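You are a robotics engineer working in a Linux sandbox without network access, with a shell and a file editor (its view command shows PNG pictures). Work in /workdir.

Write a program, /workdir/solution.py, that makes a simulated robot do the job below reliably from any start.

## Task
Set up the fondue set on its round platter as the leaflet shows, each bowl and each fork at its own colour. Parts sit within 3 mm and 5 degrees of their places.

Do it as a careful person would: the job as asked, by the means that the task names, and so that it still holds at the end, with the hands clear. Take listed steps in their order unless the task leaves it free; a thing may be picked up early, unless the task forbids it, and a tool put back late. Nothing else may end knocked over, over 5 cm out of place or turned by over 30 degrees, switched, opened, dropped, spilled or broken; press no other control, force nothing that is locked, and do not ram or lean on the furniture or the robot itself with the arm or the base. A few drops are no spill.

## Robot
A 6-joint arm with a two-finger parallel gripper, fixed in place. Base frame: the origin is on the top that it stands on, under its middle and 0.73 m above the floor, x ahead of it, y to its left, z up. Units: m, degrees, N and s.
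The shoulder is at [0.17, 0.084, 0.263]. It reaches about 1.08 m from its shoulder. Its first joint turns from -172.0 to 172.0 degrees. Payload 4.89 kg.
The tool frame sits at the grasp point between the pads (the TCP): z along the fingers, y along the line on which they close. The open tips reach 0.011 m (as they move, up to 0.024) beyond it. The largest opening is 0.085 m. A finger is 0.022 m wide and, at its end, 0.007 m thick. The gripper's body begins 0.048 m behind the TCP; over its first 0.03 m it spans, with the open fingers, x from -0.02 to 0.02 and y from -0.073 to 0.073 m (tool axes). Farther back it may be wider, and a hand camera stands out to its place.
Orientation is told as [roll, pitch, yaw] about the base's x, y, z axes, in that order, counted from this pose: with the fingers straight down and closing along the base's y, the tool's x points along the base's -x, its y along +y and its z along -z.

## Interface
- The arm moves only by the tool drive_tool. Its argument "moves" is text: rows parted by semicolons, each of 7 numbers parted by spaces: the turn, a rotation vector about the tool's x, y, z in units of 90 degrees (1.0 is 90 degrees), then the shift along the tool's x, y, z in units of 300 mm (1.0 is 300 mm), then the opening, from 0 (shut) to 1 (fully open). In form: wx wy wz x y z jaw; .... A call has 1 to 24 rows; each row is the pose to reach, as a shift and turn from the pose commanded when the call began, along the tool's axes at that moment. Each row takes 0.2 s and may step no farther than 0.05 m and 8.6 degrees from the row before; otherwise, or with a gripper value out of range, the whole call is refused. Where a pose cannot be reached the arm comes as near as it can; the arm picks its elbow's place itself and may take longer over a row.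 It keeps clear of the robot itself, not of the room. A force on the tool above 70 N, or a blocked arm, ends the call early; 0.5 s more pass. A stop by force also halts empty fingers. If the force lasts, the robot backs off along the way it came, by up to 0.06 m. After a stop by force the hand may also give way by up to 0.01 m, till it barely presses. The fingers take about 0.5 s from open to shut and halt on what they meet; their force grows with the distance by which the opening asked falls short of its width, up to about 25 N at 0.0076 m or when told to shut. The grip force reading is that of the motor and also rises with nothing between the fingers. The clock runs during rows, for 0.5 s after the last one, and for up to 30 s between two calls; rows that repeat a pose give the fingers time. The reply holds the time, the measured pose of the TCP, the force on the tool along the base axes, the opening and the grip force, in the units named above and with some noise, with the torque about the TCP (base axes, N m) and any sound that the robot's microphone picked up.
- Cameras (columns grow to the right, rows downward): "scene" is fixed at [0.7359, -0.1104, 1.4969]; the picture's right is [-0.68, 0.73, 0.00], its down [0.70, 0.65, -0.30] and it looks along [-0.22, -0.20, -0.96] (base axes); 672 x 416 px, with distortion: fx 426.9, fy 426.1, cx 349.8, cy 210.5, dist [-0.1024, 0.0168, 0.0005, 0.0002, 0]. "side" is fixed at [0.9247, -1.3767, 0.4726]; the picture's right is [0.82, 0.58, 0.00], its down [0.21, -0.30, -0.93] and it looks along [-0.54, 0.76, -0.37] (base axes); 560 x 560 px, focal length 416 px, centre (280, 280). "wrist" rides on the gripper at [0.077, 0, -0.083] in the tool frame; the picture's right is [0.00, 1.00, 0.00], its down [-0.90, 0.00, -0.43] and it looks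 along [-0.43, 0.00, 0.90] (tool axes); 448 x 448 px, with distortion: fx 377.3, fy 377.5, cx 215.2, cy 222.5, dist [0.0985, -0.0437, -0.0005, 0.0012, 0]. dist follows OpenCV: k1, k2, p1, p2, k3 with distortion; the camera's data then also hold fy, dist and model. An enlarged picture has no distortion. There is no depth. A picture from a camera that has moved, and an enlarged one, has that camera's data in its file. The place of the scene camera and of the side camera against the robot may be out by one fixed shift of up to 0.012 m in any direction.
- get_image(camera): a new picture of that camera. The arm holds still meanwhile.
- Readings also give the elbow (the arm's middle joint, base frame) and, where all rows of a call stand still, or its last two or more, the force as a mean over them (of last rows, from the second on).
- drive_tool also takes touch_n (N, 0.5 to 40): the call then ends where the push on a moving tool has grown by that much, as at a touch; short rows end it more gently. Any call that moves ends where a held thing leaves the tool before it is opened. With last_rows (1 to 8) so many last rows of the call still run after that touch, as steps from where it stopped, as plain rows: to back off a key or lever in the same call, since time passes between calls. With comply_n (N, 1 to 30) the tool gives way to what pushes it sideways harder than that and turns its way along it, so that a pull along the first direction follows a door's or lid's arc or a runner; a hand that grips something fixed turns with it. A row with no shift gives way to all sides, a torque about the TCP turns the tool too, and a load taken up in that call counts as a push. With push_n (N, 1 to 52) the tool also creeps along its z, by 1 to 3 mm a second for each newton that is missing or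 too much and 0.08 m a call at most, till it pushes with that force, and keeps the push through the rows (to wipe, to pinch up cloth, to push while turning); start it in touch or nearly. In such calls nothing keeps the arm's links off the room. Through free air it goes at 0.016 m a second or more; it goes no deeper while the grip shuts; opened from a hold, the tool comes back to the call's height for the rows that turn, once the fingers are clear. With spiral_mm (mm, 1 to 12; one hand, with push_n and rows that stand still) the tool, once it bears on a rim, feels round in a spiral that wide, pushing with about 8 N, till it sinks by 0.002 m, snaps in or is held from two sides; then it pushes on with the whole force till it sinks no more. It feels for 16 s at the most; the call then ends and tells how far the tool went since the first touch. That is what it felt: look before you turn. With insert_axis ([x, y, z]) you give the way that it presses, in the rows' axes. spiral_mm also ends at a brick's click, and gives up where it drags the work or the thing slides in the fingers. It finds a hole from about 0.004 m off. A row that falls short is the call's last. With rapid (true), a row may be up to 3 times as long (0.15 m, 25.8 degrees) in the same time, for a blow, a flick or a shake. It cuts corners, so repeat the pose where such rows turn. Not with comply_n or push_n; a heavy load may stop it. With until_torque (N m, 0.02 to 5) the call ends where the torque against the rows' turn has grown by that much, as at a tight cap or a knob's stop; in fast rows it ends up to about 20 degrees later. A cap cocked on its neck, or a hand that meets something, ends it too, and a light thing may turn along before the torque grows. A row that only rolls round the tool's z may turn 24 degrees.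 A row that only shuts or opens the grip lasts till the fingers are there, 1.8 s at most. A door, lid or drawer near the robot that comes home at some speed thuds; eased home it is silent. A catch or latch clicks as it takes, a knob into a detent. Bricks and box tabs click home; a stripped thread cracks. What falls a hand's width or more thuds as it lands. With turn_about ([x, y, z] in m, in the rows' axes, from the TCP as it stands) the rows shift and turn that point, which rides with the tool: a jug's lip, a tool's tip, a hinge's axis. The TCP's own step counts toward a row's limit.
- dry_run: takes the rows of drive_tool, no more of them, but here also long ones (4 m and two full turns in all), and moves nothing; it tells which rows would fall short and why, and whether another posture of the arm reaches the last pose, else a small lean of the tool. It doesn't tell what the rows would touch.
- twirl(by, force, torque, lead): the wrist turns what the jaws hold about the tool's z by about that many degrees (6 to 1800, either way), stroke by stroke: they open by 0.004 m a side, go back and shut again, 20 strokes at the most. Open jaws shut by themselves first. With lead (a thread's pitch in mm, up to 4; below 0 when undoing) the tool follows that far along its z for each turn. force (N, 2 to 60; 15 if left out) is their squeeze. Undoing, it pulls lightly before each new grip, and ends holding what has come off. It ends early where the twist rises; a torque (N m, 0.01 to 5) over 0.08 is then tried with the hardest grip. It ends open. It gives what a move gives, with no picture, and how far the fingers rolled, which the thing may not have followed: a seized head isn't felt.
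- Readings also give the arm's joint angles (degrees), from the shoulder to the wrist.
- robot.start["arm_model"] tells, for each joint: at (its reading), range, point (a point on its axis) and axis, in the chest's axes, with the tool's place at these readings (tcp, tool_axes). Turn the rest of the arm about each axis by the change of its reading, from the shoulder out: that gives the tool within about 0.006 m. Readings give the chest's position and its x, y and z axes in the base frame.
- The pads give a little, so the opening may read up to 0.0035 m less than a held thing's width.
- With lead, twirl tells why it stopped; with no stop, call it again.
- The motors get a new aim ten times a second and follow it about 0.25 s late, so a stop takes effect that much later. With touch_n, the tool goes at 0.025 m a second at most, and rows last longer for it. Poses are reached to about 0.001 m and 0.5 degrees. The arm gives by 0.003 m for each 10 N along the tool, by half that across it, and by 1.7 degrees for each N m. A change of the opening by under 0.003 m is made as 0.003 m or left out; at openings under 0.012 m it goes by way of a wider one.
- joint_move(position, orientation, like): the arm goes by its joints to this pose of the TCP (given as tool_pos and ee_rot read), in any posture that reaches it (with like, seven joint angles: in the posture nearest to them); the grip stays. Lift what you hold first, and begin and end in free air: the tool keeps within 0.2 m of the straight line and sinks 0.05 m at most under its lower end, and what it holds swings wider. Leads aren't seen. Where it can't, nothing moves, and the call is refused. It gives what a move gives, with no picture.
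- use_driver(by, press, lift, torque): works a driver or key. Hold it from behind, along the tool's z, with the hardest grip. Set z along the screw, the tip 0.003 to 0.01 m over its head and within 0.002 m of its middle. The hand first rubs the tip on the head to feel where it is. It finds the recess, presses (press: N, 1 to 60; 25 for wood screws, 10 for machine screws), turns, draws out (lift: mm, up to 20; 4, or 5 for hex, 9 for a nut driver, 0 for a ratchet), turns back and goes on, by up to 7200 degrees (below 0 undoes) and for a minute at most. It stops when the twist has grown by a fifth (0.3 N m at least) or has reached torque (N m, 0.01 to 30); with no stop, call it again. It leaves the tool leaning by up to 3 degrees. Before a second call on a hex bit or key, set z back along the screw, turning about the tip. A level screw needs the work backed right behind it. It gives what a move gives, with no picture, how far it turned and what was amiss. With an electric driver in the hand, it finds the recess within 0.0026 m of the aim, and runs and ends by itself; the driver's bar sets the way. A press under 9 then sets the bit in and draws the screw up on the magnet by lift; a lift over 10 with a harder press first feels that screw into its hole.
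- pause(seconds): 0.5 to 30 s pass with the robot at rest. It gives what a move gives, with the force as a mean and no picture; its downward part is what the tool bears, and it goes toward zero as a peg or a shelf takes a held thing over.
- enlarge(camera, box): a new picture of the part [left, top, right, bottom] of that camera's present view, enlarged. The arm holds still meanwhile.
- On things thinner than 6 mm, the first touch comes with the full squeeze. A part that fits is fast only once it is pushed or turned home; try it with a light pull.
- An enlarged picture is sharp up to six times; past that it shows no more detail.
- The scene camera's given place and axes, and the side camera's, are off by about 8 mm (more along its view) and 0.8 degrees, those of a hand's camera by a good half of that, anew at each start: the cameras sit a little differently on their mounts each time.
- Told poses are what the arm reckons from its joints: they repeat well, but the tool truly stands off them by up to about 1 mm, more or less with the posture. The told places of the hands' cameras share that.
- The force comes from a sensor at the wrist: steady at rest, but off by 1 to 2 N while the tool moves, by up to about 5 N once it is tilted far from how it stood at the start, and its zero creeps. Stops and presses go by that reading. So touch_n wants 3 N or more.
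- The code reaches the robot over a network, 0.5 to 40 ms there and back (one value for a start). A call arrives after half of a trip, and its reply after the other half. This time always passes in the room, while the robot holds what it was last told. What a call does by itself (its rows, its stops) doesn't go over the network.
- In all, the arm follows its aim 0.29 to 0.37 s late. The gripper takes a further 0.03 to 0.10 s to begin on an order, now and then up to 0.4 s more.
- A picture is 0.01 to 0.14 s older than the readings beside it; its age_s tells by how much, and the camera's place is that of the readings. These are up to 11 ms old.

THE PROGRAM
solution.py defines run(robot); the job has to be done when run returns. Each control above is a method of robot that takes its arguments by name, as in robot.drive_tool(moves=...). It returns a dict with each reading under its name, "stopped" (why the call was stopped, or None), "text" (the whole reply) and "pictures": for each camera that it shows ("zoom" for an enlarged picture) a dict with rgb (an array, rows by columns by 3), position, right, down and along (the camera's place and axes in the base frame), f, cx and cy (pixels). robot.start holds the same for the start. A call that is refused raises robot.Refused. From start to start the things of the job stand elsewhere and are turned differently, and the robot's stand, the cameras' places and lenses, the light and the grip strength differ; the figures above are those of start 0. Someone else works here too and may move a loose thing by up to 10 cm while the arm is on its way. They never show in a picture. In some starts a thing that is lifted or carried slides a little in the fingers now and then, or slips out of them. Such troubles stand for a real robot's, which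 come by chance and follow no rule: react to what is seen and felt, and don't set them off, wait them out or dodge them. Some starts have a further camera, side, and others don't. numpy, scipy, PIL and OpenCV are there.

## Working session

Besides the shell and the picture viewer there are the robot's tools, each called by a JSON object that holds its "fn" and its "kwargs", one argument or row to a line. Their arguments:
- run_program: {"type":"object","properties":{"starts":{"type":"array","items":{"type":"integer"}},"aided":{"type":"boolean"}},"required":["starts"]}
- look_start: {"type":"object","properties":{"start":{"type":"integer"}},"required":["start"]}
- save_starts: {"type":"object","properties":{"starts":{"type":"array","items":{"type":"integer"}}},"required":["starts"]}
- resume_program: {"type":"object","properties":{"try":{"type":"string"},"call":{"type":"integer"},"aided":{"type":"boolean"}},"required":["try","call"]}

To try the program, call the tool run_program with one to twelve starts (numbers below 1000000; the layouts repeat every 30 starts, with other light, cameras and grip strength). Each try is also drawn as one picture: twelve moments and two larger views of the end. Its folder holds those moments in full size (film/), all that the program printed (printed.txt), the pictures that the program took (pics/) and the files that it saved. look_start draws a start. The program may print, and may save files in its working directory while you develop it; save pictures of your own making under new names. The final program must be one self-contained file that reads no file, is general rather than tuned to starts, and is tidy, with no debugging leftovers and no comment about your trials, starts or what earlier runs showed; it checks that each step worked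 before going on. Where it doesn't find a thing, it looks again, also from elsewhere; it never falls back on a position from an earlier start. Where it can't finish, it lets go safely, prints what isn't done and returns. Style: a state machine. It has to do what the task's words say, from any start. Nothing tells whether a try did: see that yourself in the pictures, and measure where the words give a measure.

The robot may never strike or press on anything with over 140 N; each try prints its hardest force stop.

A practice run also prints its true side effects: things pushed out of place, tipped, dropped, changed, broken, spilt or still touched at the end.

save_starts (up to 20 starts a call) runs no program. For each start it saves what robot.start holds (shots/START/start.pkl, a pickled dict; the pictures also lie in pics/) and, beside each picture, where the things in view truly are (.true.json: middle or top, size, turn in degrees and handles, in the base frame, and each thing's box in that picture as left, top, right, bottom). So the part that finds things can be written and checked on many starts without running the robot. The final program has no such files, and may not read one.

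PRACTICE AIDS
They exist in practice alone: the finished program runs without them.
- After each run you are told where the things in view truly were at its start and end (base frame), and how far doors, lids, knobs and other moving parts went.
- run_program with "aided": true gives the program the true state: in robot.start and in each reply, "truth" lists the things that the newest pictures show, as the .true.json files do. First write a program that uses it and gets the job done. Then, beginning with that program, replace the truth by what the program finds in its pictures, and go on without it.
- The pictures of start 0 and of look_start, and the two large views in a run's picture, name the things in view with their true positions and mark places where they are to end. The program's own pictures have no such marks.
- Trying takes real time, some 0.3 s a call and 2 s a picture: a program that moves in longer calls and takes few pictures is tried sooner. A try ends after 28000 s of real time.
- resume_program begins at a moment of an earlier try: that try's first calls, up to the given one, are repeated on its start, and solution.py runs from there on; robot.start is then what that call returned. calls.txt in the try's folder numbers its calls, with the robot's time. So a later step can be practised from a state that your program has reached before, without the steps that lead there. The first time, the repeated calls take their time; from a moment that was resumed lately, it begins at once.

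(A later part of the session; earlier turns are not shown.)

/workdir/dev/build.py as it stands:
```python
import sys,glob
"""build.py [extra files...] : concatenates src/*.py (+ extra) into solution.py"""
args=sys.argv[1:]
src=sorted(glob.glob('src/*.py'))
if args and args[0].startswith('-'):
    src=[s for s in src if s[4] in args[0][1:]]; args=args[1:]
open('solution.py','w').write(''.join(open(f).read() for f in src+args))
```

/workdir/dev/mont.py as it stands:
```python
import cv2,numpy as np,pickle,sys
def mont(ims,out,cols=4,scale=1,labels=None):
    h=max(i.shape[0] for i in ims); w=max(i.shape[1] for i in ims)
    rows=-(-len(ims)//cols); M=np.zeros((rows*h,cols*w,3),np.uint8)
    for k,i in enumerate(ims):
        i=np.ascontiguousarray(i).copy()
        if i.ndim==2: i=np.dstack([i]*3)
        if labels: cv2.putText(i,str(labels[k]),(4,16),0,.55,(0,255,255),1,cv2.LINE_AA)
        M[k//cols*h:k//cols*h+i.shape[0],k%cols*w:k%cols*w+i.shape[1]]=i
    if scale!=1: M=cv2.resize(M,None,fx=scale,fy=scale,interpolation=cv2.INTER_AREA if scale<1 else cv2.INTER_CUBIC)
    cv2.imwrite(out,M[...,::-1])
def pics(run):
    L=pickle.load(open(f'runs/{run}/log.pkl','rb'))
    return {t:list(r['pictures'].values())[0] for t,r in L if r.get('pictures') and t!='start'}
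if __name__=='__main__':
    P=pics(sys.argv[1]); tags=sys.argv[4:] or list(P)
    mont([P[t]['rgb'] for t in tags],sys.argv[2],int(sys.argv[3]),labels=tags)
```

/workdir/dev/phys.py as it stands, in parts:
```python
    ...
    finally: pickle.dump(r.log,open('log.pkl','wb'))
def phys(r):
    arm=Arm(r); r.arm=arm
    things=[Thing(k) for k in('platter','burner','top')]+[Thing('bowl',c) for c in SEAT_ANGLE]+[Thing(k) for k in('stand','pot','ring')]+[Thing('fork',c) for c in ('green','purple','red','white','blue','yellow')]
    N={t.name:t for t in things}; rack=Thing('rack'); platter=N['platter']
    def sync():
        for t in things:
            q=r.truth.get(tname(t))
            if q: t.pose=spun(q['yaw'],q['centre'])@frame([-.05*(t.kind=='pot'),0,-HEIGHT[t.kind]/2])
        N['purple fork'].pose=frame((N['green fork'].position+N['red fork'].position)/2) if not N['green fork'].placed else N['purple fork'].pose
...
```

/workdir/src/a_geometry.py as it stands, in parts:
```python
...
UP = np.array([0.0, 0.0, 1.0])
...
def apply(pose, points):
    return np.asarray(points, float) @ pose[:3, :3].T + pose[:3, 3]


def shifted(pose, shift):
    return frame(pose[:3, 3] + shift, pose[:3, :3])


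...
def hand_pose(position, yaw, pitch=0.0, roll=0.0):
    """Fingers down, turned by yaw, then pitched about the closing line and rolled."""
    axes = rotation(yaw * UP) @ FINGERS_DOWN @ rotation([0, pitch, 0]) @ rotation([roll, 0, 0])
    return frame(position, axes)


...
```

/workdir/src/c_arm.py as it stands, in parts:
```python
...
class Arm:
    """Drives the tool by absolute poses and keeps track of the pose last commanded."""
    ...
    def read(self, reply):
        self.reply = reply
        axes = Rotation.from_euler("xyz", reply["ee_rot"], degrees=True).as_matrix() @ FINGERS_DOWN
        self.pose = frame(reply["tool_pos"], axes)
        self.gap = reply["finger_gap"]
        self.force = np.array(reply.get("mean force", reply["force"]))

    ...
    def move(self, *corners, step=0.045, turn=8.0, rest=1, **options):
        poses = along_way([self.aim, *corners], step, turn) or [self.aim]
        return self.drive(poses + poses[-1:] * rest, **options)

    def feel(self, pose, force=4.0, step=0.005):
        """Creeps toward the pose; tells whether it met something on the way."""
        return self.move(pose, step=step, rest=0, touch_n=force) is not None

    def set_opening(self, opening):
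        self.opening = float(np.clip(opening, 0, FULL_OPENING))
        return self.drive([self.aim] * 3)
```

```bash
cd /workdir; grep -v "STOP.*_low" runs/014_start16/printed.txt | grep -v "before\|release" | cut -c1-175 | head -110
```

```text
purple [ 0.31602291 -0.22666975  0.03      ]
top lean,yaw [array([0., 0., 0.]), np.float64(1.0)] cpu 0.3
  shut t=11.6 gap 0.0288 F [ 0.26 -0.32  0.63] T [0.07, 0.04, 0.01] c [0.537, -0.162, 0.012] yaw -14.0 tilt 0 inhand [-0.1 -0.4 23.1]
  lifted t=13.6 gap 0.0288 F [-0.08 -0.34 -0.61] T [0.06, -0.02, 0.01] c [0.536, -0.162, 0.062] yaw -14.0 tilt 0 inhand [ 0.8 -0.5 22.8]
  over t=15.6 gap 0.0288 F [ 0.2  0.2 -0.2] T [-0.02, 0.03, -0.01] c [0.496, -0.368, 0.081] yaw -15.0 tilt 0 inhand [ 1.1 -0.1 22.8]
  down t=19.2 gap 0.0288 F [ 0.3 -0.3  0.9] T [0.01, 0.0, 0.01] c [0.496, -0.368, 0.012] yaw -15.0 tilt 0 inhand [ 0.7 -0.1 22.9]
  height off 0.4 True
  in platter r,a,z 223.9 -65.6 0.5 yaw -110 tilt 0
   STOP 27 rack stopped in row 5: the force on the tool changed by as much as was asked; the commanded pose now lies on the ro [2.4, 1.3, 1.7]
rack [ 0.2465 -0.15    0.    ] [ 0.294 -0.15   0.   ] 0.5729386976834832
burner lean,yaw [array([25.,  4., -0.]), np.float64(-81.0)] cpu 0.5
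  shut t=75.5 gap 0.0571 F [1.42 1.   0.43] T [-0.17, 0.21, 0.14] c [0.466, -0.26, 0.023] yaw 84.0 tilt 0 inhand [-7.4  0.3 16.2]
  lifted t=77.5 gap 0.0571 F [ 1.1   0.99 -1.39] T [-0.06, 0.18, 0.09] c [0.466, -0.26, 0.074] yaw 84.0 tilt 0 inhand [-7.6  0.3 15.2]
  over t=80.5 gap 0.0571 F [ 1.1  0.7 -1. ] T [-0.06, 0.17, 0.11] c [0.3, -0.477, 0.104] yaw 80.0 tilt 0 inhand [-7.  -0.7 16.4]
  down t=83.9 gap 0.0571 F [1.1 0.8 0.8] T [-0.14, 0.19, 0.11] c [0.301, -0.478, 0.037] yaw 80.0 tilt 0 inhand [-7.3 -0.8 16. ]
  height off 3.0 True
  in platter r,a,z 0.0 0.0 22.0 yaw -15 tilt 0
top lean,yaw [array([0., 0., 0.]), np.float64(-90.0)] cpu 3.3
  shut t=98.9 gap 0.0288 F [ 0.06 -0.03  0.68] T [0.04, 0.01, 0.03] c [0.496, -0.368, 0.012] yaw -15.0 tilt 0 inhand [-0.5 -0.3 23.5]
  lifted t=101.0 gap 0.0288 F [-0.01  0.32 -0.41] T [-0.03, 0.02, 0.0] c [0.496, -0.368, 0.062] yaw -15.0 tilt 0 inhand [-0.8 -0.2 23.6]
  over t=103.8 gap 0.0288 F [0.1 0.3 0.2] T [-0.01, 0.0, 0.0] c [0.3, -0.478, 0.125] yaw -10.0 tilt 0 inhand [-0.8 -0.3 23.4]
  down t=107.2 gap 0.0288 F [0.1 0.3 1.1] T [-0.03, -0.02, 0.03] c [0.301, -0.478, 0.057] yaw -10.0 tilt 0 inhand [ 0.1 -1.1 23.4]
  height off 1.9 True
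  in platter r,a,z 1.0 -95.0 45.5 yaw -105 tilt 0
blue bowl lean,yaw [array([11., 10., -0.]), np.float64(-48.0)] cpu 0.2
  shut t=119.6 gap 0.058 F [0.92 0.76 0.69] T [-0.11, 0.09, 0.07] c [0.503, -0.012, 0.026] yaw -78.0 tilt 0 inhand [-4.5  0.2 15.6]
  lifted t=121.7 gap 0.058 F [ 0.85  1.05 -0.97] T [-0.15, 0.12, 0.07] c [0.503, -0.012, 0.077] yaw -78.0 tilt 0 inhand [-4.1  0.1 15.2]
  over t=125.5 gap 0.058 F [ 0.3  0.9 -0.5] T [-0.13, 0.04, 0.05] c [0.407, -0.469, 0.107] yaw -100.0 tilt 0 inhand [-4.3 -0.9 15.2]
  down t=128.7 gap 0.058 F [ 0.8  0.1 -0.9] T [-0.15, 0.15, 0.07] c [0.408, -0.469, 0.042] yaw -100.0 tilt 0 inhand [-4.3 -0.7 16. ]
  height off 5.7 True
  in platter r,a,z 107.4 -90.2 22.0 yaw 165 tilt 0
white bowl lean,yaw [array([-11.,  11.,   0.]), np.float64(-135.0)] cpu 0.1
  shut t=141.2 gap 0.0563 F [ 0.05 -0.03  3.18] T [0.12, 0.03, 0.0] c [0.49, -0.111, 0.026] yaw 90.0 tilt 0 inhand [ 3.7  0.3 15.9]
  lifted t=143.3 gap 0.0563 F [ 0.04  0.32 -0.59] T [-0.03, 0.01, 0.01] c [0.49, -0.111, 0.076] yaw 90.0 tilt 1 inhand [ 4.   0.8 15.4]
  over t=147.1 gap 0.0563 F [-0.1 -0.3  0.1] T [0.09, -0.04, 0.02] c [0.362, -0.567, 0.108] yaw 110.0 tilt 1 inhand [ 3.4 -0.  15.4]
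  down t=150.2 gap 0.0563 F [-0.5 -1.1  0.2] T [0.03, -0.04, 0.02] c [0.363, -0.566, 0.045] yaw 110.0 tilt 1 inhand [ 3.5  0.  16.2]
  height off 7.7 True
  in platter r,a,z 108.5 -150.1 22.0 yaw 12 tilt 0
yellow bowl lean,yaw [array([ 8., 13., -0.]), np.float64(-30.0)] cpu 0.7
  shut t=163.6 gap 0.058 F [0.95 0.62 0.71] T [-0.09, 0.1, 0.07] c [0.49, -0.188, 0.026] yaw 90.0 tilt 0 inhand [-5.3 -0.7 15.9]
  lifted t=165.6 gap 0.058 F [ 0.47  0.64 -0.91] T [-0.05, 0.08, 0.04] c [0.491, -0.188, 0.076] yaw 90.0 tilt 0 inhand [-5.5 -0.5 15.3]
  over t=171.0 gap 0.058 F [-0.4  0.2  0. ] T [-0.02, -0.04, -0.01] c [0.239, -0.39, 0.107] yaw -25.0 tilt 0 inhand [-5.8  0.2 15.7]
  down t=174.5 gap 0.058 F [-0.2 -0.2  0.9] T [0.01, -0.01, 0.01] c [0.24, -0.389, 0.04] yaw -25.0 tilt 0 inhand [-4.7 -0.3 15.8]
  height off 2.6 True
  in platter r,a,z 107.9 29.4 22.0 yaw -120 tilt 0
green bowl lean,yaw [array([-13.,  22.,   0.]), np.float64(-150.0)] cpu 0.1
  shut t=188.0 gap 0.0571 F [0.6  0.41 1.41] T [0.02, 0.05, -0.01] c [0.421, -0.013, 0.026] yaw -165.0 tilt 0 inhand [ 7.3  0.6 15.5]
  lifted t=190.0 gap 0.0571 F [ 0.57  0.26 -0.46] T [-0.01, 0.07, 0.01] c [0.42, -0.013, 0.076] yaw -165.0 tilt 0 inhand [ 6.7  0.2 15.6]
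  over t=192.7 gap 0.0571 F [ 1.5  1.5 -0.5] T [-0.17, 0.16, 0.14] c [0.346, -0.381, 0.107] yaw 155.0 tilt 0 inhand [ 6.9 -0.2 15.9]
  down t=196.2 gap 0.0571 F [1.5 0.7 1.1] T [-0.09, 0.11, 0.11] c [0.347, -0.381, 0.04] yaw 155.0 tilt 0 inhand [ 6.9  0.6 15.7]
  height off 2.6 True
  in platter r,a,z 107.4 -30.4 22.0 yaw 60 tilt 0
red bowl lean,yaw [array([ 4., 35., -0.]), np.float64(-186.0)] cpu 0.3
  shut t=207.2 gap 0.0571 F [1.88 0.64 0.56] T [-0.08, 0.2, 0.13] c [0.416, -0.131, 0.026] yaw -172.0 tilt 1 inhand [ 9.9  0.5 13.9]
  lifted t=209.3 gap 0.0571 F [ 1.59  1.04 -0.55] T [-0.08, 0.18, 0.14] c [0.416, -0.131, 0.076] yaw -172.0 tilt 1 inhand [ 9.7  0.6 13.4]
  over t=213.4 gap 0.0571 F [ 1.8  1.5 -0.7] T [-0.15, 0.24, 0.25] c [0.193, -0.487, 0.108] yaw 125.0 tilt 1 inhand [ 9.3 -0.2 13.4]
  down t=216.6 gap 0.0571 F [ 1.   0.8 -0.6] T [-0.08, 0.29, 0.25] c [0.194, -0.487, 0.045] yaw 125.0 tilt 1 inhand [ 9.   0.1 13.3]
  height off 6.5 True
  in platter r,a,z 108.4 89.8 22.0 yaw 31 tilt 0
   STOP 181 rack stopped in row 5: the force on the tool changed by as much as was asked; the commanded pose now lies on the ro [2.5, 1.3, 2.3]
rack [ 0.294 -0.15   0.   ] [ 0.381  -0.1505  0.    ] 0.0
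stand lean,yaw [array([0., 0., 0.]), np.float64(-65.0)] cpu 0.5
  shut t=259.1 gap 0.014 F [0.11 0.62 1.22] T [-0.02, 0.12, 0.02] c [0.438, -0.749, 0.052] yaw 84.0 tilt 0 inhand [-0.2 58.1 50.6]
  lifted t=261.2 gap 0.014 F [-0.11 -0.1  -2.51] T [-0.05, 0.14, -0.01] c [0.437, -0.749, 0.101] yaw 84.0 tilt 0 inhand [-0.3 57.7 50.8]
  over t=264.2 gap 0.014 F [ 0.  0. -2.] T [-0.07, 0.11, 0.02] c [0.301, -0.478, 0.139] yaw 95.0 tilt 1 inhand [ 0.1 57.2 50.8]
  down t=267.7 gap 0.014 F [-0.2 -0.1 -1.9] T [-0.06, 0.09, 0.0] c [0.301, -0.478, 0.066] yaw 95.0 tilt 0 inhand [ 0.1 57.7 50.9]
  height off 2.0 True
  in platter r,a,z 1.0 175.0 22.0 yaw 0 tilt 0
pot lean,yaw [array([0., 0., 0.]), np.float64(-51.0)] cpu 0.3
  shut t=279.6 gap 0.0067 F [0.01 0.14 1.  ] T [0.25, -0.33, 0.04] c [0.169, -0.893, 0.052] yaw -156.0 tilt 1 inhand [  10.9 -109.1   39.1]
  lifted t=281.6 gap 0.0067 F [ 0.05  0.14 -4.99] T [0.25, -0.34, 0.0] c [0.169, -0.894, 0.101] yaw -156.0 tilt 1 inhand [  10.2 -109.1   41.2]
  over t=286.4 gap 0.0067 F [-0.2 -0.2 -4.7] T [-0.34, 0.03, 0.01] c [0.319, -0.433, 0.214] yaw 66.0 tilt 2 inhand [   9.2 -108.5   40.7]
  down t=289.9 gap 0.0064 F [-0.8 -0.8 -3.6] T [-0.36, 0.01, 0.05] c [0.322, -0.432, 0.15] yaw 66.0 tilt 3 inhand [   9.3 -109.1   38.8]
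  height off 2.9 True
  in platter r,a,z 3.4 148.1 102.5 yaw -28 tilt 0
ring lean,yaw [array([ -9., -23.,   0.]), np.float64(-200.0)] cpu 0.1
  shut t=301.9 gap 0.056 F [-1.4  -0.54  1.27] T [0.12, -0.11, 0.06] c [0.423, -0.909, 0.022] yaw 85.0 tilt 0 inhand [-9.4  0.4 22.4]
  lifted t=303.9 gap 0.056 F [-1.37 -0.9  -0.73] T [0.15, -0.15, 0.05] c [0.424, -0.909, 0.072] yaw 85.0 tilt 0 inhand [-8.9  0.3 22.2]
  over t=307.3 gap 0.056 F [-1.  -0.9 -0.2] T [0.15, -0.09, 0.04] c [0.301, -0.478, 0.266] yaw 95.0 tilt 0 inhand [-8.9  0.1 23.2]
  down t=311.1 gap 0.056 F [-1.5 -1.1  1.6] T [0.07, -0.11, 0.02] c [0.301, -0.479, 0.195] yaw 95.0 tilt 0 inhand [-8.6  0.6 22.7]
  height off -2.5 True
  in platter r,a,z 1.0 175.0 181.0 yaw 0 tilt 0
green fork lean,yaw [array([0., 0., 0.]), np.float64(-91.0)] cpu 0.2
  shut t=324.2 gap 0.0115 F [-0.3   0.    1.01] T [0.02, -0.04, 0.02] c [0.379, -0.251, 0.123] yaw 89.0 tilt 0 inhand [ -0.5  -1.2 107. ]
  lifted t=326.4 gap 0.0115 F [-0.44  0.01 -0.04] T [0.02, -0.03, 0.01] c [0.38, -0.251, 0.198] yaw 89.0 tilt 0 inhand [ -0.2  -0.2 106.8]
  over t=328.2 gap 0.0115 F [-0.3  0.6  0.3] T [-0.08, -0.04, 0.02] c [0.404, -0.406, 0.21] yaw 95.0 tilt 0 inhand [-1.00e-01 -1.00e-01  1.07e+02]
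  down t=334.9 gap 0.0115 F [-0.4  0.2  1.4] T [-0.01, -0.03, 0.03] c [0.404, -0.407, 0.137] yaw 95.0 tilt 0 inhand [-1.000e+00 -1.000e-01  1.071e+02]
  height off 2.1 True
  in platter r,a,z 126.2 -62.9 22.0 yaw 0 tilt 3
red fork lean,yaw [array([0., 0., 0.]), np.float64(-91.0)] cpu 0.2
  shut t=345.8 gap 0.0115 F [-0.47 -0.1   0.97] T [0.01, -0.02, 0.03] c [0.381, -0.171, 0.123] yaw 89.0 tilt 0 inhand [ -0.4  -0.5 107.5]
  lifted t=348.0 gap 0.0115 F [-0.51  0.01  0.02] T [0.02, -0.1, -0.01] c [0.381, -0.17, 0.198] yaw 89.0 tilt 0 inhand [  0.5  -0.3 107.3]
  over t=350.6 gap 0.0115 F [-0.1  0.1 -0.1] T [0.0, -0.02, 0.02] c [0.187, -0.426, 0.209] yaw 95.0 tilt 0 inhand [ 1.000e-01 -5.000e-01  1.078e+02]
  down t=357.2 gap 0.0115 F [-0.3 -0.1  1.2] T [0.02, -0.05, 0.03] c [0.187, -0.425, 0.137] yaw 95.0 tilt 0 inhand [  0.4  -1.  107.6]
  height off 2.6 True
  in platter r,a,z 127.8 62.4 22.0 yaw 0 tilt 3
white fork lean,yaw [array([0., 0., 0.]), np.float64(-90.0)] cpu 0.2
  shut t=368.6 gap 0.0115 F [-0.46  0.06  0.79] T [0.01, -0.06, 0.02] c [0.382, -0.13, 0.123] yaw 90.0 tilt 0 inhand [ 2.000e-01 -1.000e-01  1.076e+02]
  lifted t=370.8 gap 0.0115 F [-0.51  0.26 -0.35] T [0.01, -0.06, -0.01] c [0.382, -0.13, 0.198] yaw 90.0 tilt 0 inhand [  0.2  -0.  107.2]
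  over t=375.1 gap 0.0115 F [-0.4  0.2  0.1] T [0.0, -0.07, -0.01] c [0.312, -0.603, 0.209] yaw 95.0 tilt 0 inhand [  0.3  -0.6 107.8]
  down t=381.7 gap 0.0115 F [-0.7 -0.2  0.6] T [0.05, -0.08, 0.02] c [0.312, -0.604, 0.137] yaw 95.0 tilt 0 inhand [ -0.5  -0.7 107.5]
  height off 2.5 True
  in platter r,a,z 126.2 -177.3 22.0 yaw 0 tilt 5
blue fork lean,yaw [array([0., 0., 0.]), np.float64(-90.0)] cpu 0.2
  shut t=393.8 gap 0.0115 F [-0.2   0.    0.84] T [0.01, -0.06, 0.02] c [0.382, -0.09, 0.123] yaw 90.0 tilt 0 inhand [  0.   -0.  107.6]
  lifted t=396.1 gap 0.0115 F [-0.32  0.15 -0.19] T [-0.01, -0.02, 0.01] c [0.382, -0.09, 0.198] yaw 90.0 tilt 0 inhand [ -0.2  -0.  107.4]
  over t=399.7 gap 0.0115 F [-0.1  0.2  0.1] T [-0.02, -0.02, 0.04] c [0.414, -0.531, 0.21] yaw 94.0 tilt 0 inhand [ -0.6  -0.2 107.1]
  down t=406.3 gap 0.0115 F [-0.2  0.   1.4] T [-0.01, -0.03, 0.02] c [0.415, -0.532, 0.137] yaw 94.0 tilt 0 inhand [ -1.5  -1.  107.5]
  height off 2.5 True
  in platter r,a,z 132.5 -119.1 22.0 yaw 0 tilt 5
```

View /workdir/runs/014_start16/film.png

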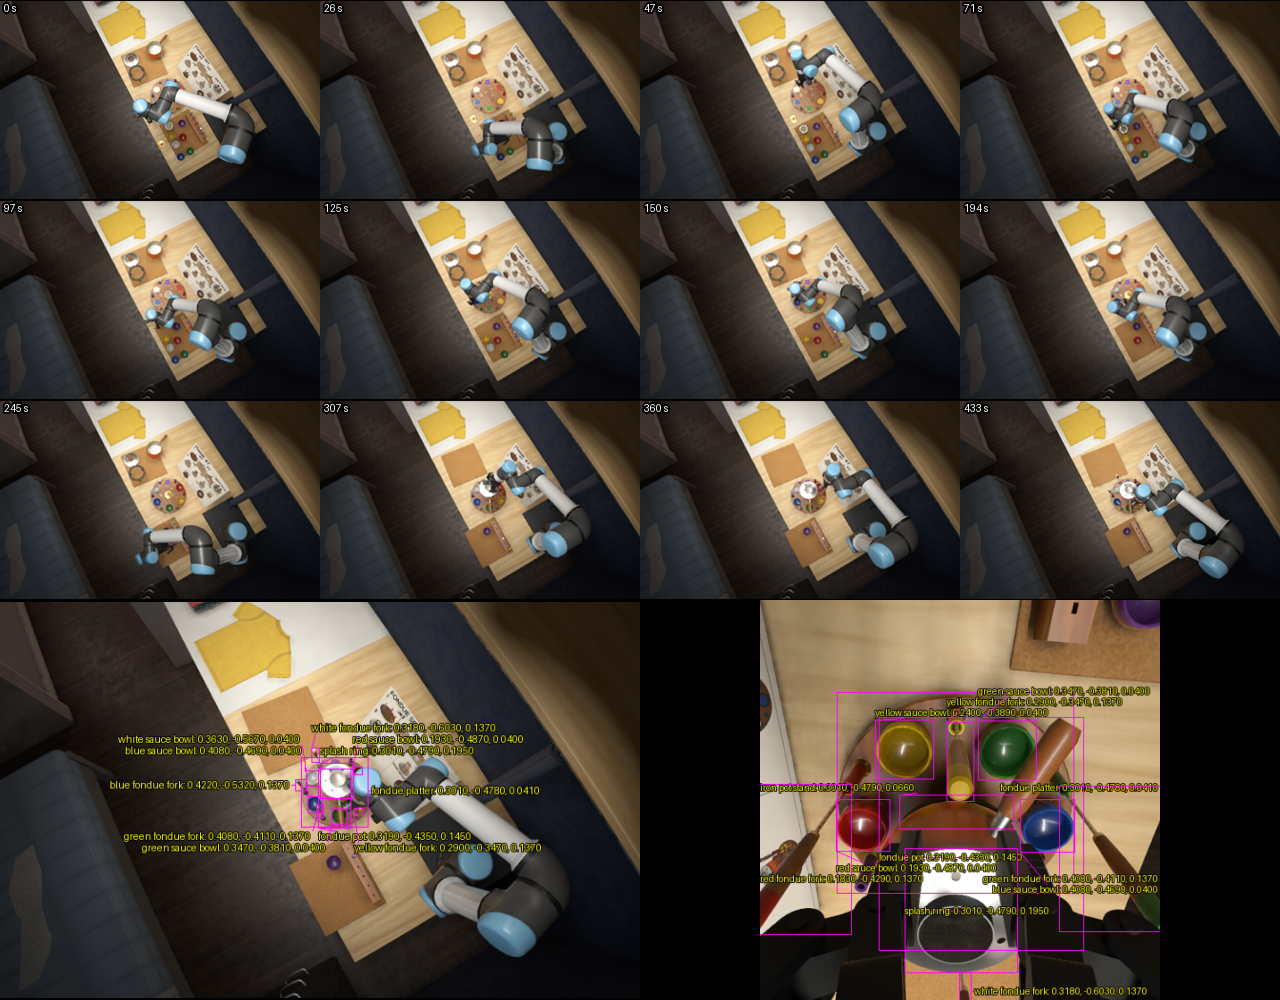

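```bash
cd /workdir
python3 - <<'E'
import sys; sys.path.insert(0,'dev')
from mont import *
P=pics('014_start16'); print(list(P))
T=[t for t in P if 'white fork' in t or 'blue fork_low' in t or 'green fork_over' in t]
mont([cv2.resize(P[t]['rgb'],(448,448)) for t in T],'tmp/a.png',4,labels=T)
E
```

```text
['2_tray', '5_top_hover', '8_top_at', '11_top_lifted', '12_top_side', '14_top_over', '16_top_low', '20_top_done', '23_rack', '25_rack', '32_dragged', '34_platter', '36_platter', '38_platter', '40_platter', '42_platter', '44_platter', '47_platter', '49_platter', '51_platter', '53_platter', '56_burner_hover', '59_burner_at', '62_burner_lifted', '64_burner_over', '66_burner_low', '70_burner_done', '73_top_hover', '76_top_at', '79_top_lifted', '80_top_side', '82_top_over', '84_top_low', '88_top_done', '91_blue bowl_hover', '94_blue bowl_at', '97_blue bowl_lifted', '99_blue bowl_over', '101_blue bowl_low', '105_blue bowl_done', '108_white bowl_hover', '111_white bowl_at', '114_white bowl_lifted', '116_white bowl_over', '118_white bowl_low', '122_white bowl_done', '125_yellow bowl_hover', '128_yellow bowl_at', '131_yellow bowl_lifted', '133_yellow bowl_over', '135_yellow bowl_low', '139_yellow bowl_done', '142_green bowl_hover', '145_green bowl_at', '148_green bowl_lifted', '150_green bowl_over', '152_green bowl_low', '156_green bowl_done', '159_red bowl_hover', '162_red bowl_at', '165_red bowl_lifted', '167_red bowl_over', '169_red bowl_low', '173_red bowl_done', '177_rack', '179_rack', '187_dragged', '189_mat', '192_stand_hover', '195_stand_at', '198_stand_lifted', '199_stand_side', '201_stand_over', '203_stand_low', '207_stand_done', '210_pot_hover', '213_pot_at', '216_pot_lifted', '217_pot_side', '219_pot_over', '221_pot_low', '225_pot_done', '228_ring_hover', '231_ring_at',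 '234_ring_lifted', '235_ring_side', '237_ring_over', '239_ring_low', '243_ring_done', '246_green fork_hover', '249_green fork_at', '252_green fork_lifted', '253_green fork_side', '255_green fork_over', '257_green fork_low', '261_green fork_done', '264_red fork_hover', '267_red fork_at', '270_red fork_lifted', '271_red fork_side', '273_red fork_over', '275_red fork_low', '279_red fork_done', '282_white fork_hover', '285_white fork_at', '288_white fork_lifted', '289_white fork_side', '291_white fork_over', '293_white fork_low', '297_white fork_done', '300_blue fork_hover', '303_blue fork_at', '306_blue fork_lifted', '307_blue fork_side', '309_blue fork_over', '311_blue fork_low', '315_blue fork_done', '318_yellow fork_hover', '321_yellow fork_at', '324_yellow fork_lifted', '325_yellow fork_side', '327_yellow fork_over', '329_yellow fork_low', '333_yellow fork_done']
```

View /workdir/tmp/a.png

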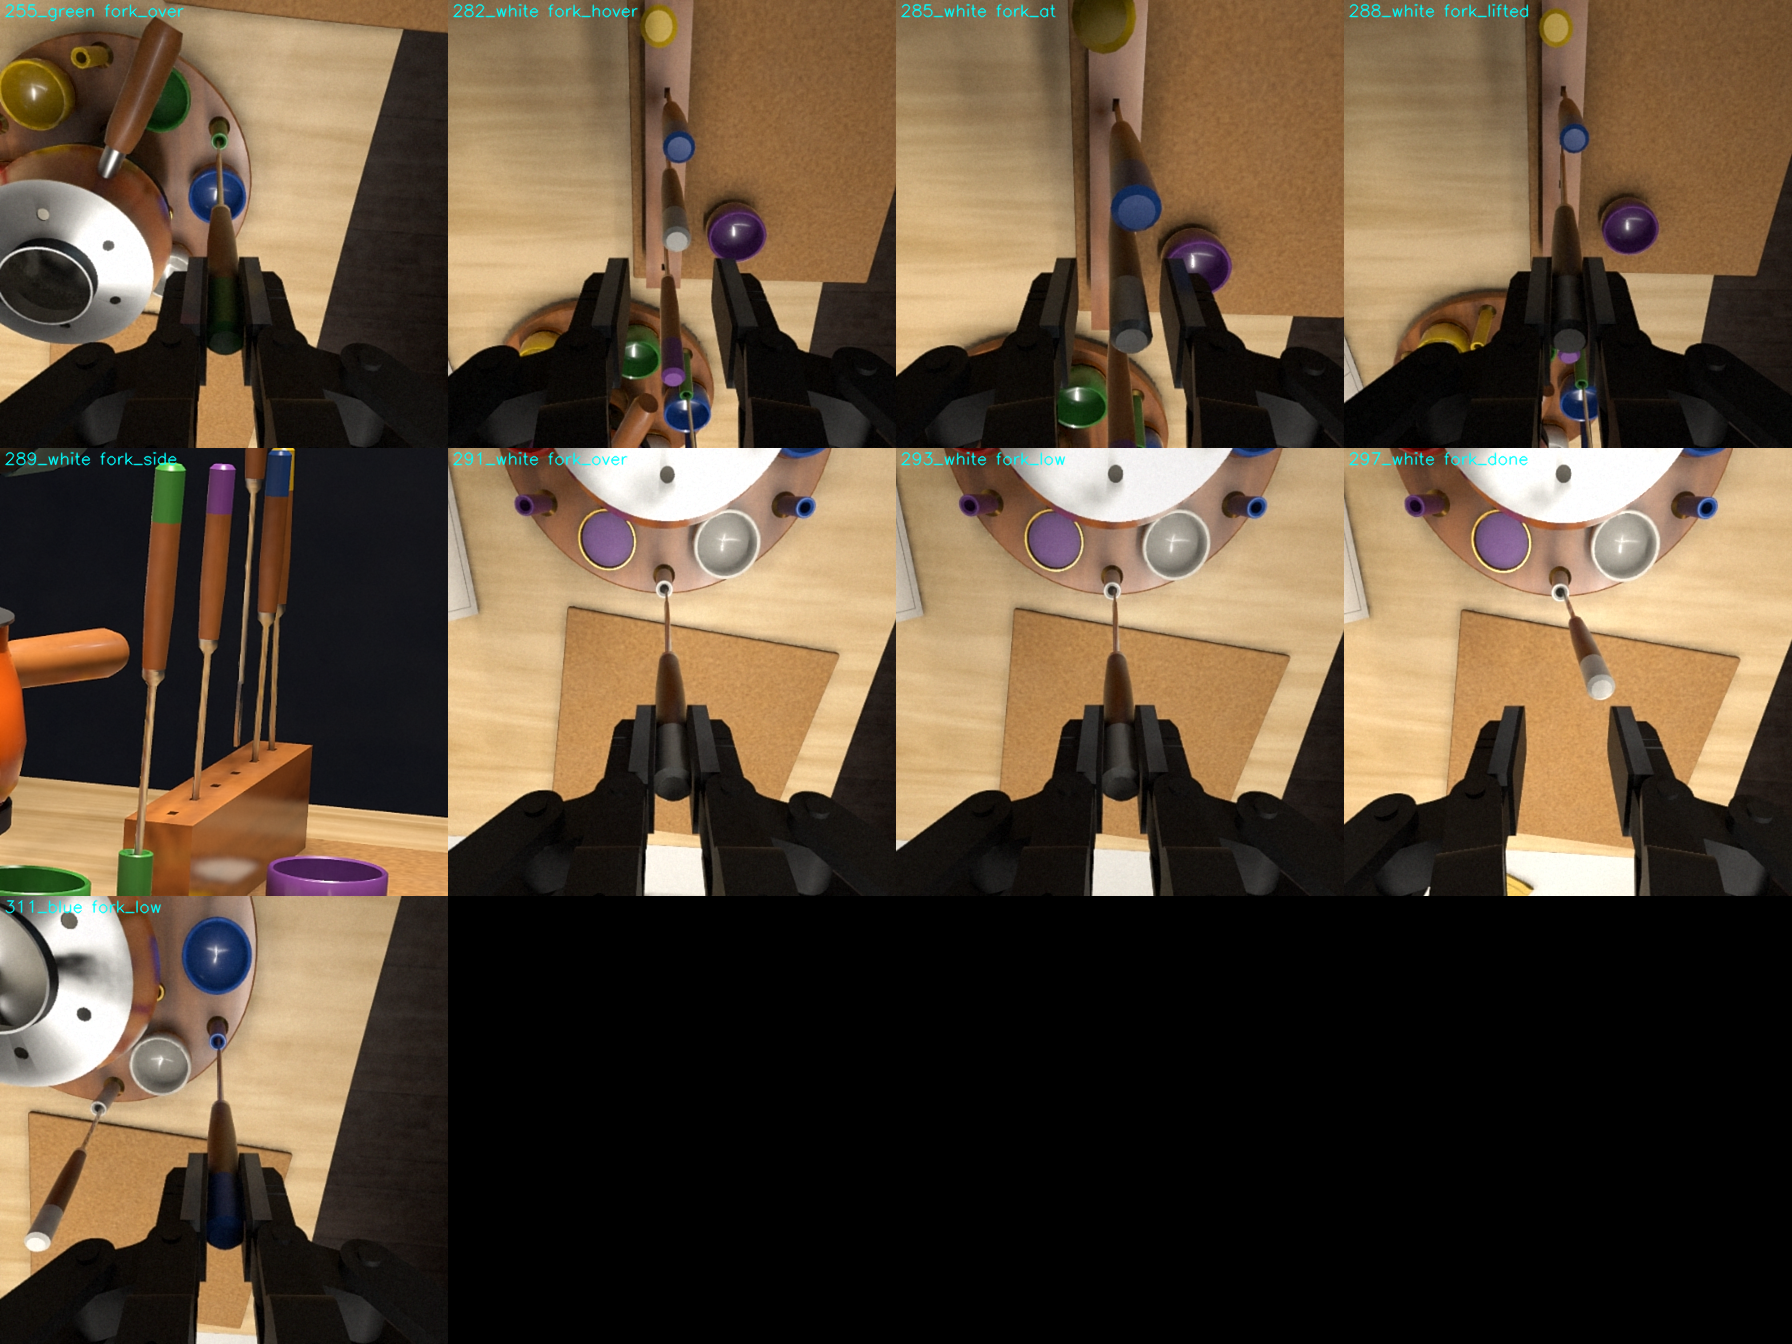

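```bash
cd /workdir; python3 - <<'E'
s=open('dev/phys.py').read()
open('dev/spy.py','w').write(s[:s.index('def phys(r)')])
E
cat > tmp/e1.py <<'E'
def zoomat(r,arm,cam,X,size,tag):
    if cam=='side': c=r.side; pos=c['position']; M=np.array([c['right'],c['down'],c['along']]); f,cx,cy,W=416,280,280,560
    else: pos=apply(arm.pose,[.077,0,-.083]); M=np.array([[0,1,0],[-.9024,0,-.431],[-.431,0,.9024]])@arm.pose[:3,:3].T; f,cx,cy,W=377,222,222,448
    v=M@(np.array(X)-pos); u=f*v[:2]/v[2]+[cx,cy]; h=f*size/2/v[2]
    r.tag=tag; r.enlarge(camera=cam,box=[int(b) for b in np.clip([u[0]-h,u[1]-h,u[0]+h,u[1]+h],0,W)])
def phys(r):
    arm=Arm(r); r.arm=arm; arm.opening=0; P=arm.aim
    r.side=r.get_image(camera='side')['pictures']['side']
    def st(tag):
        q=r.truth['white fondue fork']; print(tag,q['centre'],q['yaw'],q['tilt'],q['foot_top_z'],'F',arm.force,'z',arm.pose[2,3].round(4),arm.gap)
    for yaw in (-85,-40,5,50):
        arm.move(hand_pose([.48,-.70,.36],yaw),rest=3)
        zoomat(r,arm,'side',[.48,-.70,.36-.19],.11,f'side{yaw}')
    zoomat(r,arm,'wrist',[.48,-.70,.36-.2],.05,'wz')
    arm.move(shifted(P,.03*UP),P,rest=3); st('over')
    arm.move(shifted(P,-.062*UP),step=.01,rest=2); st('in')
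    base=arm.aim
    for lift,op in [(0,.016),(.0005,.016),(.001,.016),(0.0002,.03)]:
        arm.feel(shifted(base,-.012*UP),3,.001); st('touch')
        arm.move(shifted(arm.aim,lift*UP),rest=3); st('unload')
        arm.set_opening(op); st('open'); arm.move(rest=8); st('wait')
        arm.set_opening(.04);  arm.move(rest=8); st('wide')
        r.tag='rel'; r.get_image(camera='wrist')
        arm.set_opening(0); st('shut'); arm.move(base,rest=3); st('up'); print()
E
python3 dev/build.py dev/spy.py tmp/e1.py; sed -n 288,294p runs/014_start16/calls.txt
```

```text
288 370.9 s get_image
289 370.9 s enlarge
290 375.1 s drive_tool
291 375.1 s get_image
292 376.1 s drive_tool
293 376.2 s get_image
294 381.7 s drive_tool
```

{"fn": "resume_program", "kwargs": {
  "try": "014_start16",
  "call": 292,
  "aided": true
}}

```text
start 16: the program ran to its end; ended at 449 s after 48 calls; force stops 0; side effects: fon fork white is still touched; picture: runs/015_start16/film.png
truly, at the start (base frame, m): fondue platter middle [0.301, -0.478, 0.041], turned 95.0 degrees; spirit burner middle [0.418, -0.26, 0.023], turned 84.0 degrees; burner top middle [0.537, -0.162, 0.012], turned -14.0 degrees; iron pot stand middle [0.439, -0.749, 0.052], turned 85.0 degrees; fondue pot middle [0.171, -0.89, 0.051], turned -156.0 degrees; splash ring middle [0.423, -0.909, 0.022], turned 85.0 degrees; red sauce bowl middle [0.369, -0.131, 0.026], turned -172.0 degrees; red fondue fork middle [0.247, -0.17, 0.123], turned 90.0 degrees; yellow sauce bowl middle [0.443, -0.187, 0.026], turned 90.0 degrees; yellow fondue fork middle [0.246, -0.05, 0.123], turned 90.0 degrees; green sauce bowl middle [0.374, -0.013, 0.026], turned -165.0 degrees; green fondue fork middle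 [0.247, -0.25, 0.123], turned 90.0 degrees; blue sauce bowl middle [0.456, -0.012, 0.026], turned -78.0 degrees; blue fondue fork middle [0.247, -0.09, 0.123], turned 90.0 degrees; white sauce bowl middle [0.443, -0.111, 0.026], turned 90.0 degrees; white fondue fork middle [0.247, -0.13, 0.123], turned 90.0 degrees
truly, at the end (base frame, m): fondue platter middle [0.301, -0.478, 0.041], turned 95.0 degrees; spirit burner middle [0.302, -0.478, 0.037], turned 81.0 degrees; burner top middle [0.302, -0.478, 0.057], turned -10.0 degrees; iron pot stand middle [0.301, -0.479, 0.066], turned 95.0 degrees; fondue pot middle [0.319, -0.435, 0.145], turned 67.0 degrees; splash ring middle [0.301, -0.479, 0.195], turned 95.0 degrees; red sauce bowl middle [0.194, -0.488, 0.04], turned 127.0 degrees; red fondue fork middle [0.183, -0.429, 0.137], turned 95.0 degrees; yellow sauce bowl middle [0.24, -0.389, 0.04], turned -25.0 degrees; yellow fondue fork middle [0.381, -0.05, 0.123], turned 89.0 degrees; green sauce bowl middle [0.347, -0.38, 0.04], turned 155.0 degrees; green fondue fork middle [0.412, -0.406, 0.137], turned 95.0 degrees; blue sauce bowl middle [0.409, -0.469, 0.04], turned -100.0 degrees; blue fondue fork middle [0.383, -0.09, 0.123], turned 90.0 degrees; white sauce bowl middle [0.364, -0.567, 0.04], turned 107.0 degrees; white fondue fork middle [0.311, -0.599, 0.138], turned 95.0 degrees
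.137] 95.0 3 [0.022, 0.252] F [-0.2   0.04  0.38] z 0.2442 0.0395
shut [0.311, -0.604, 0.137] 95.0 0 [0.022, 0.252] F [-0.37 -0.03  0.68] z 0.2444 0.0115
up [0.312, -0.604, 0.141] 95.0 0 [0.026, 0.256] F [-0.51 -0.14 -0.07] z 0.2481 0.0115

   STOP 22 rel stopped in row 7: the force on the tool changed by as much as was asked; the commanded pose now lies on the ro [-0.3, 0.0, 0.6]
touch [0.312, -0.604, 0.137] 95.0 0 [0.022, 0.252] F [-0.3  0.   0.6] z 0.2446 0.0115
unload [0.312, -0.604, 0.137] 95.0 0 [0.022, 0.252] F [-0.25 -0.1   0.45] z 0.2446 0.0115
open [0.311, -0.6, 0.137] 95.0 3 [0.022, 0.252] F [-0.18 -0.05  0.37] z 0.2445 0.0157
wait [0.311, -0.6, 0.137] 95.0 3 [0.022, 0.252] F [-0.13 -0.05  0.38] z 0.2445 0.0157
wide [0.311, -0.6, 0.137] 95.0 3 [0.022, 0.252] F [-0.11 -0.23  0.35] z 0.2456 0.0395
shut [0.311, -0.6, 0.137] 95.0 3 [0.022, 0.252] F [-0.24 -0.34  0.73] z 0.2457 0.0115
up [0.311, -0.6, 0.139] 95.0 3 [0.024, 0.254] F [-0.25 -0.42 -0.24] z 0.2476 0.0115

   STOP 31 rel stopped in row 5: the force on the tool changed by as much as was asked; the commanded pose now lies on the ro [-0.2, -0.2, 0.7]
touch [0.311, -0.6, 0.137] 95.0 3 [0.022, 0.252] F [-0.2 -0.2  0.7] z 0.2456 0.0115
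unload [0.311, -0.6, 0.138] 95.0 2 [0.023, 0.253] F [-0.27 -0.22 -0.21] z 0.2466 0.0115
open [0.31, -0.598, 0.137] 95.0 3 [0.022, 0.252] F [-0.21 -0.22  0.  ] z 0.2466 0.0157
wait [0.31, -0.598, 0.137] 95.0 3 [0.022, 0.252] F [-0.2  -0.2   0.09] z 0.2466 0.0157
wide [0.31, -0.598, 0.137] 95.0 3 [0.022, 0.252] F [-0.28 -0.22  0.13] z 0.2466 0.0395
shut [0.311, -0.599, 0.137] 95.0 3 [0.022, 0.252] F [-0.53 -0.4   0.64] z 0.2467 0.0115
up [0.311, -0.599, 0.138] 95.0 3 [0.023, 0.253] F [-0.33 -0.21 -0.08] z 0.2476 0.0115

   STOP 40 rel stopped in row 5: the force on the tool changed by as much as was asked; the commanded pose now lies on the ro [-0.4, -0.1, 0.8]
touch [0.311, -0.599, 0.137] 95.0 3 [0.022, 0.252] F [-0.4 -0.1  0.8] z 0.2466 0.0115
unload [0.311, -0.599, 0.137] 95.0 3 [0.022, 0.252] F [-0.31 -0.23  0.46] z 0.2466 0.0115
open [0.311, -0.599, 0.137] 95.0 3 [0.022, 0.252] F [-0.25 -0.21  0.34] z 0.2466 0.0297
wait [0.311, -0.599, 0.137] 95.0 3 [0.022, 0.252] F [-0.24 -0.24  0.32] z 0.2466 0.0297
wide [0.311, -0.599, 0.137] 95.0 3 [0.022, 0.252] F [-0.2  -0.25  0.27] z 0.2465 0.0409
shut [0.311, -0.599, 0.137] 95.0 3 [0.022, 0.252] F [-0.4  -0.39  0.27] z 0.2466 0.0115
up [0.311, -0.599, 0.138] 95.0 3 [0.023, 0.253] F [-0.36 -0.38  0.06] z 0.2477 0.0115
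```

```bash
cd /workdir; head -12 runs/015_start16/printed.txt | cut -c1-150; python3 - <<'E'
import sys; sys.path.insert(0,'dev')
from mont import *
P=pics('015_start16')
T=[t for t in P if 'side' in t or 'wz' in t]
mont([cv2.resize(P[t]['rgb'],(448,448)) for t in T],'tmp/a.png',5,labels=T)
E
```

```text
over [0.312, -0.603, 0.202] 95.0 0 [0.087, 0.317] F [-0.36  0.01 -0.19] z 0.3096 0.0115
in [0.312, -0.604, 0.141] 95.0 0 [0.026, 0.256] F [-0.31 -0.07 -0.01] z 0.248 0.0115
   STOP 13 wz stopped in row 7: the force on the tool changed by as much as was asked; the commanded pose now lies on the ro [-0.4, 0.1, 0.4]
touch [0.312, -0.604, 0.137] 95.0 0 [0.022, 0.252] F [-0.4  0.1  0.4] z 0.2442 0.0115
unload [0.312, -0.604, 0.137] 95.0 0 [0.022, 0.252] F [-0.4   0.14  0.29] z 0.2442 0.0115
open [0.313, -0.605, 0.137] 95.0 1 [0.022, 0.252] F [-0.28  0.11  0.32] z 0.2442 0.0157
wait [0.313, -0.605, 0.137] 95.0 1 [0.022, 0.252] F [-0.25  0.08  0.32] z 0.2442 0.0157
wide [0.316, -0.603, 0.137] 95.0 3 [0.022, 0.252] F [-0.2   0.04  0.38] z 0.2442 0.0395
shut [0.311, -0.604, 0.137] 95.0 0 [0.022, 0.252] F [-0.37 -0.03  0.68] z 0.2444 0.0115
up [0.312, -0.604, 0.141] 95.0 0 [0.026, 0.256] F [-0.51 -0.14 -0.07] z 0.2481 0.0115

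   STOP 22 rel stopped in row 7: the force on the tool changed by as much as was asked; the commanded pose now lies on the ro [-0.3, 0.0, 0.6]
```

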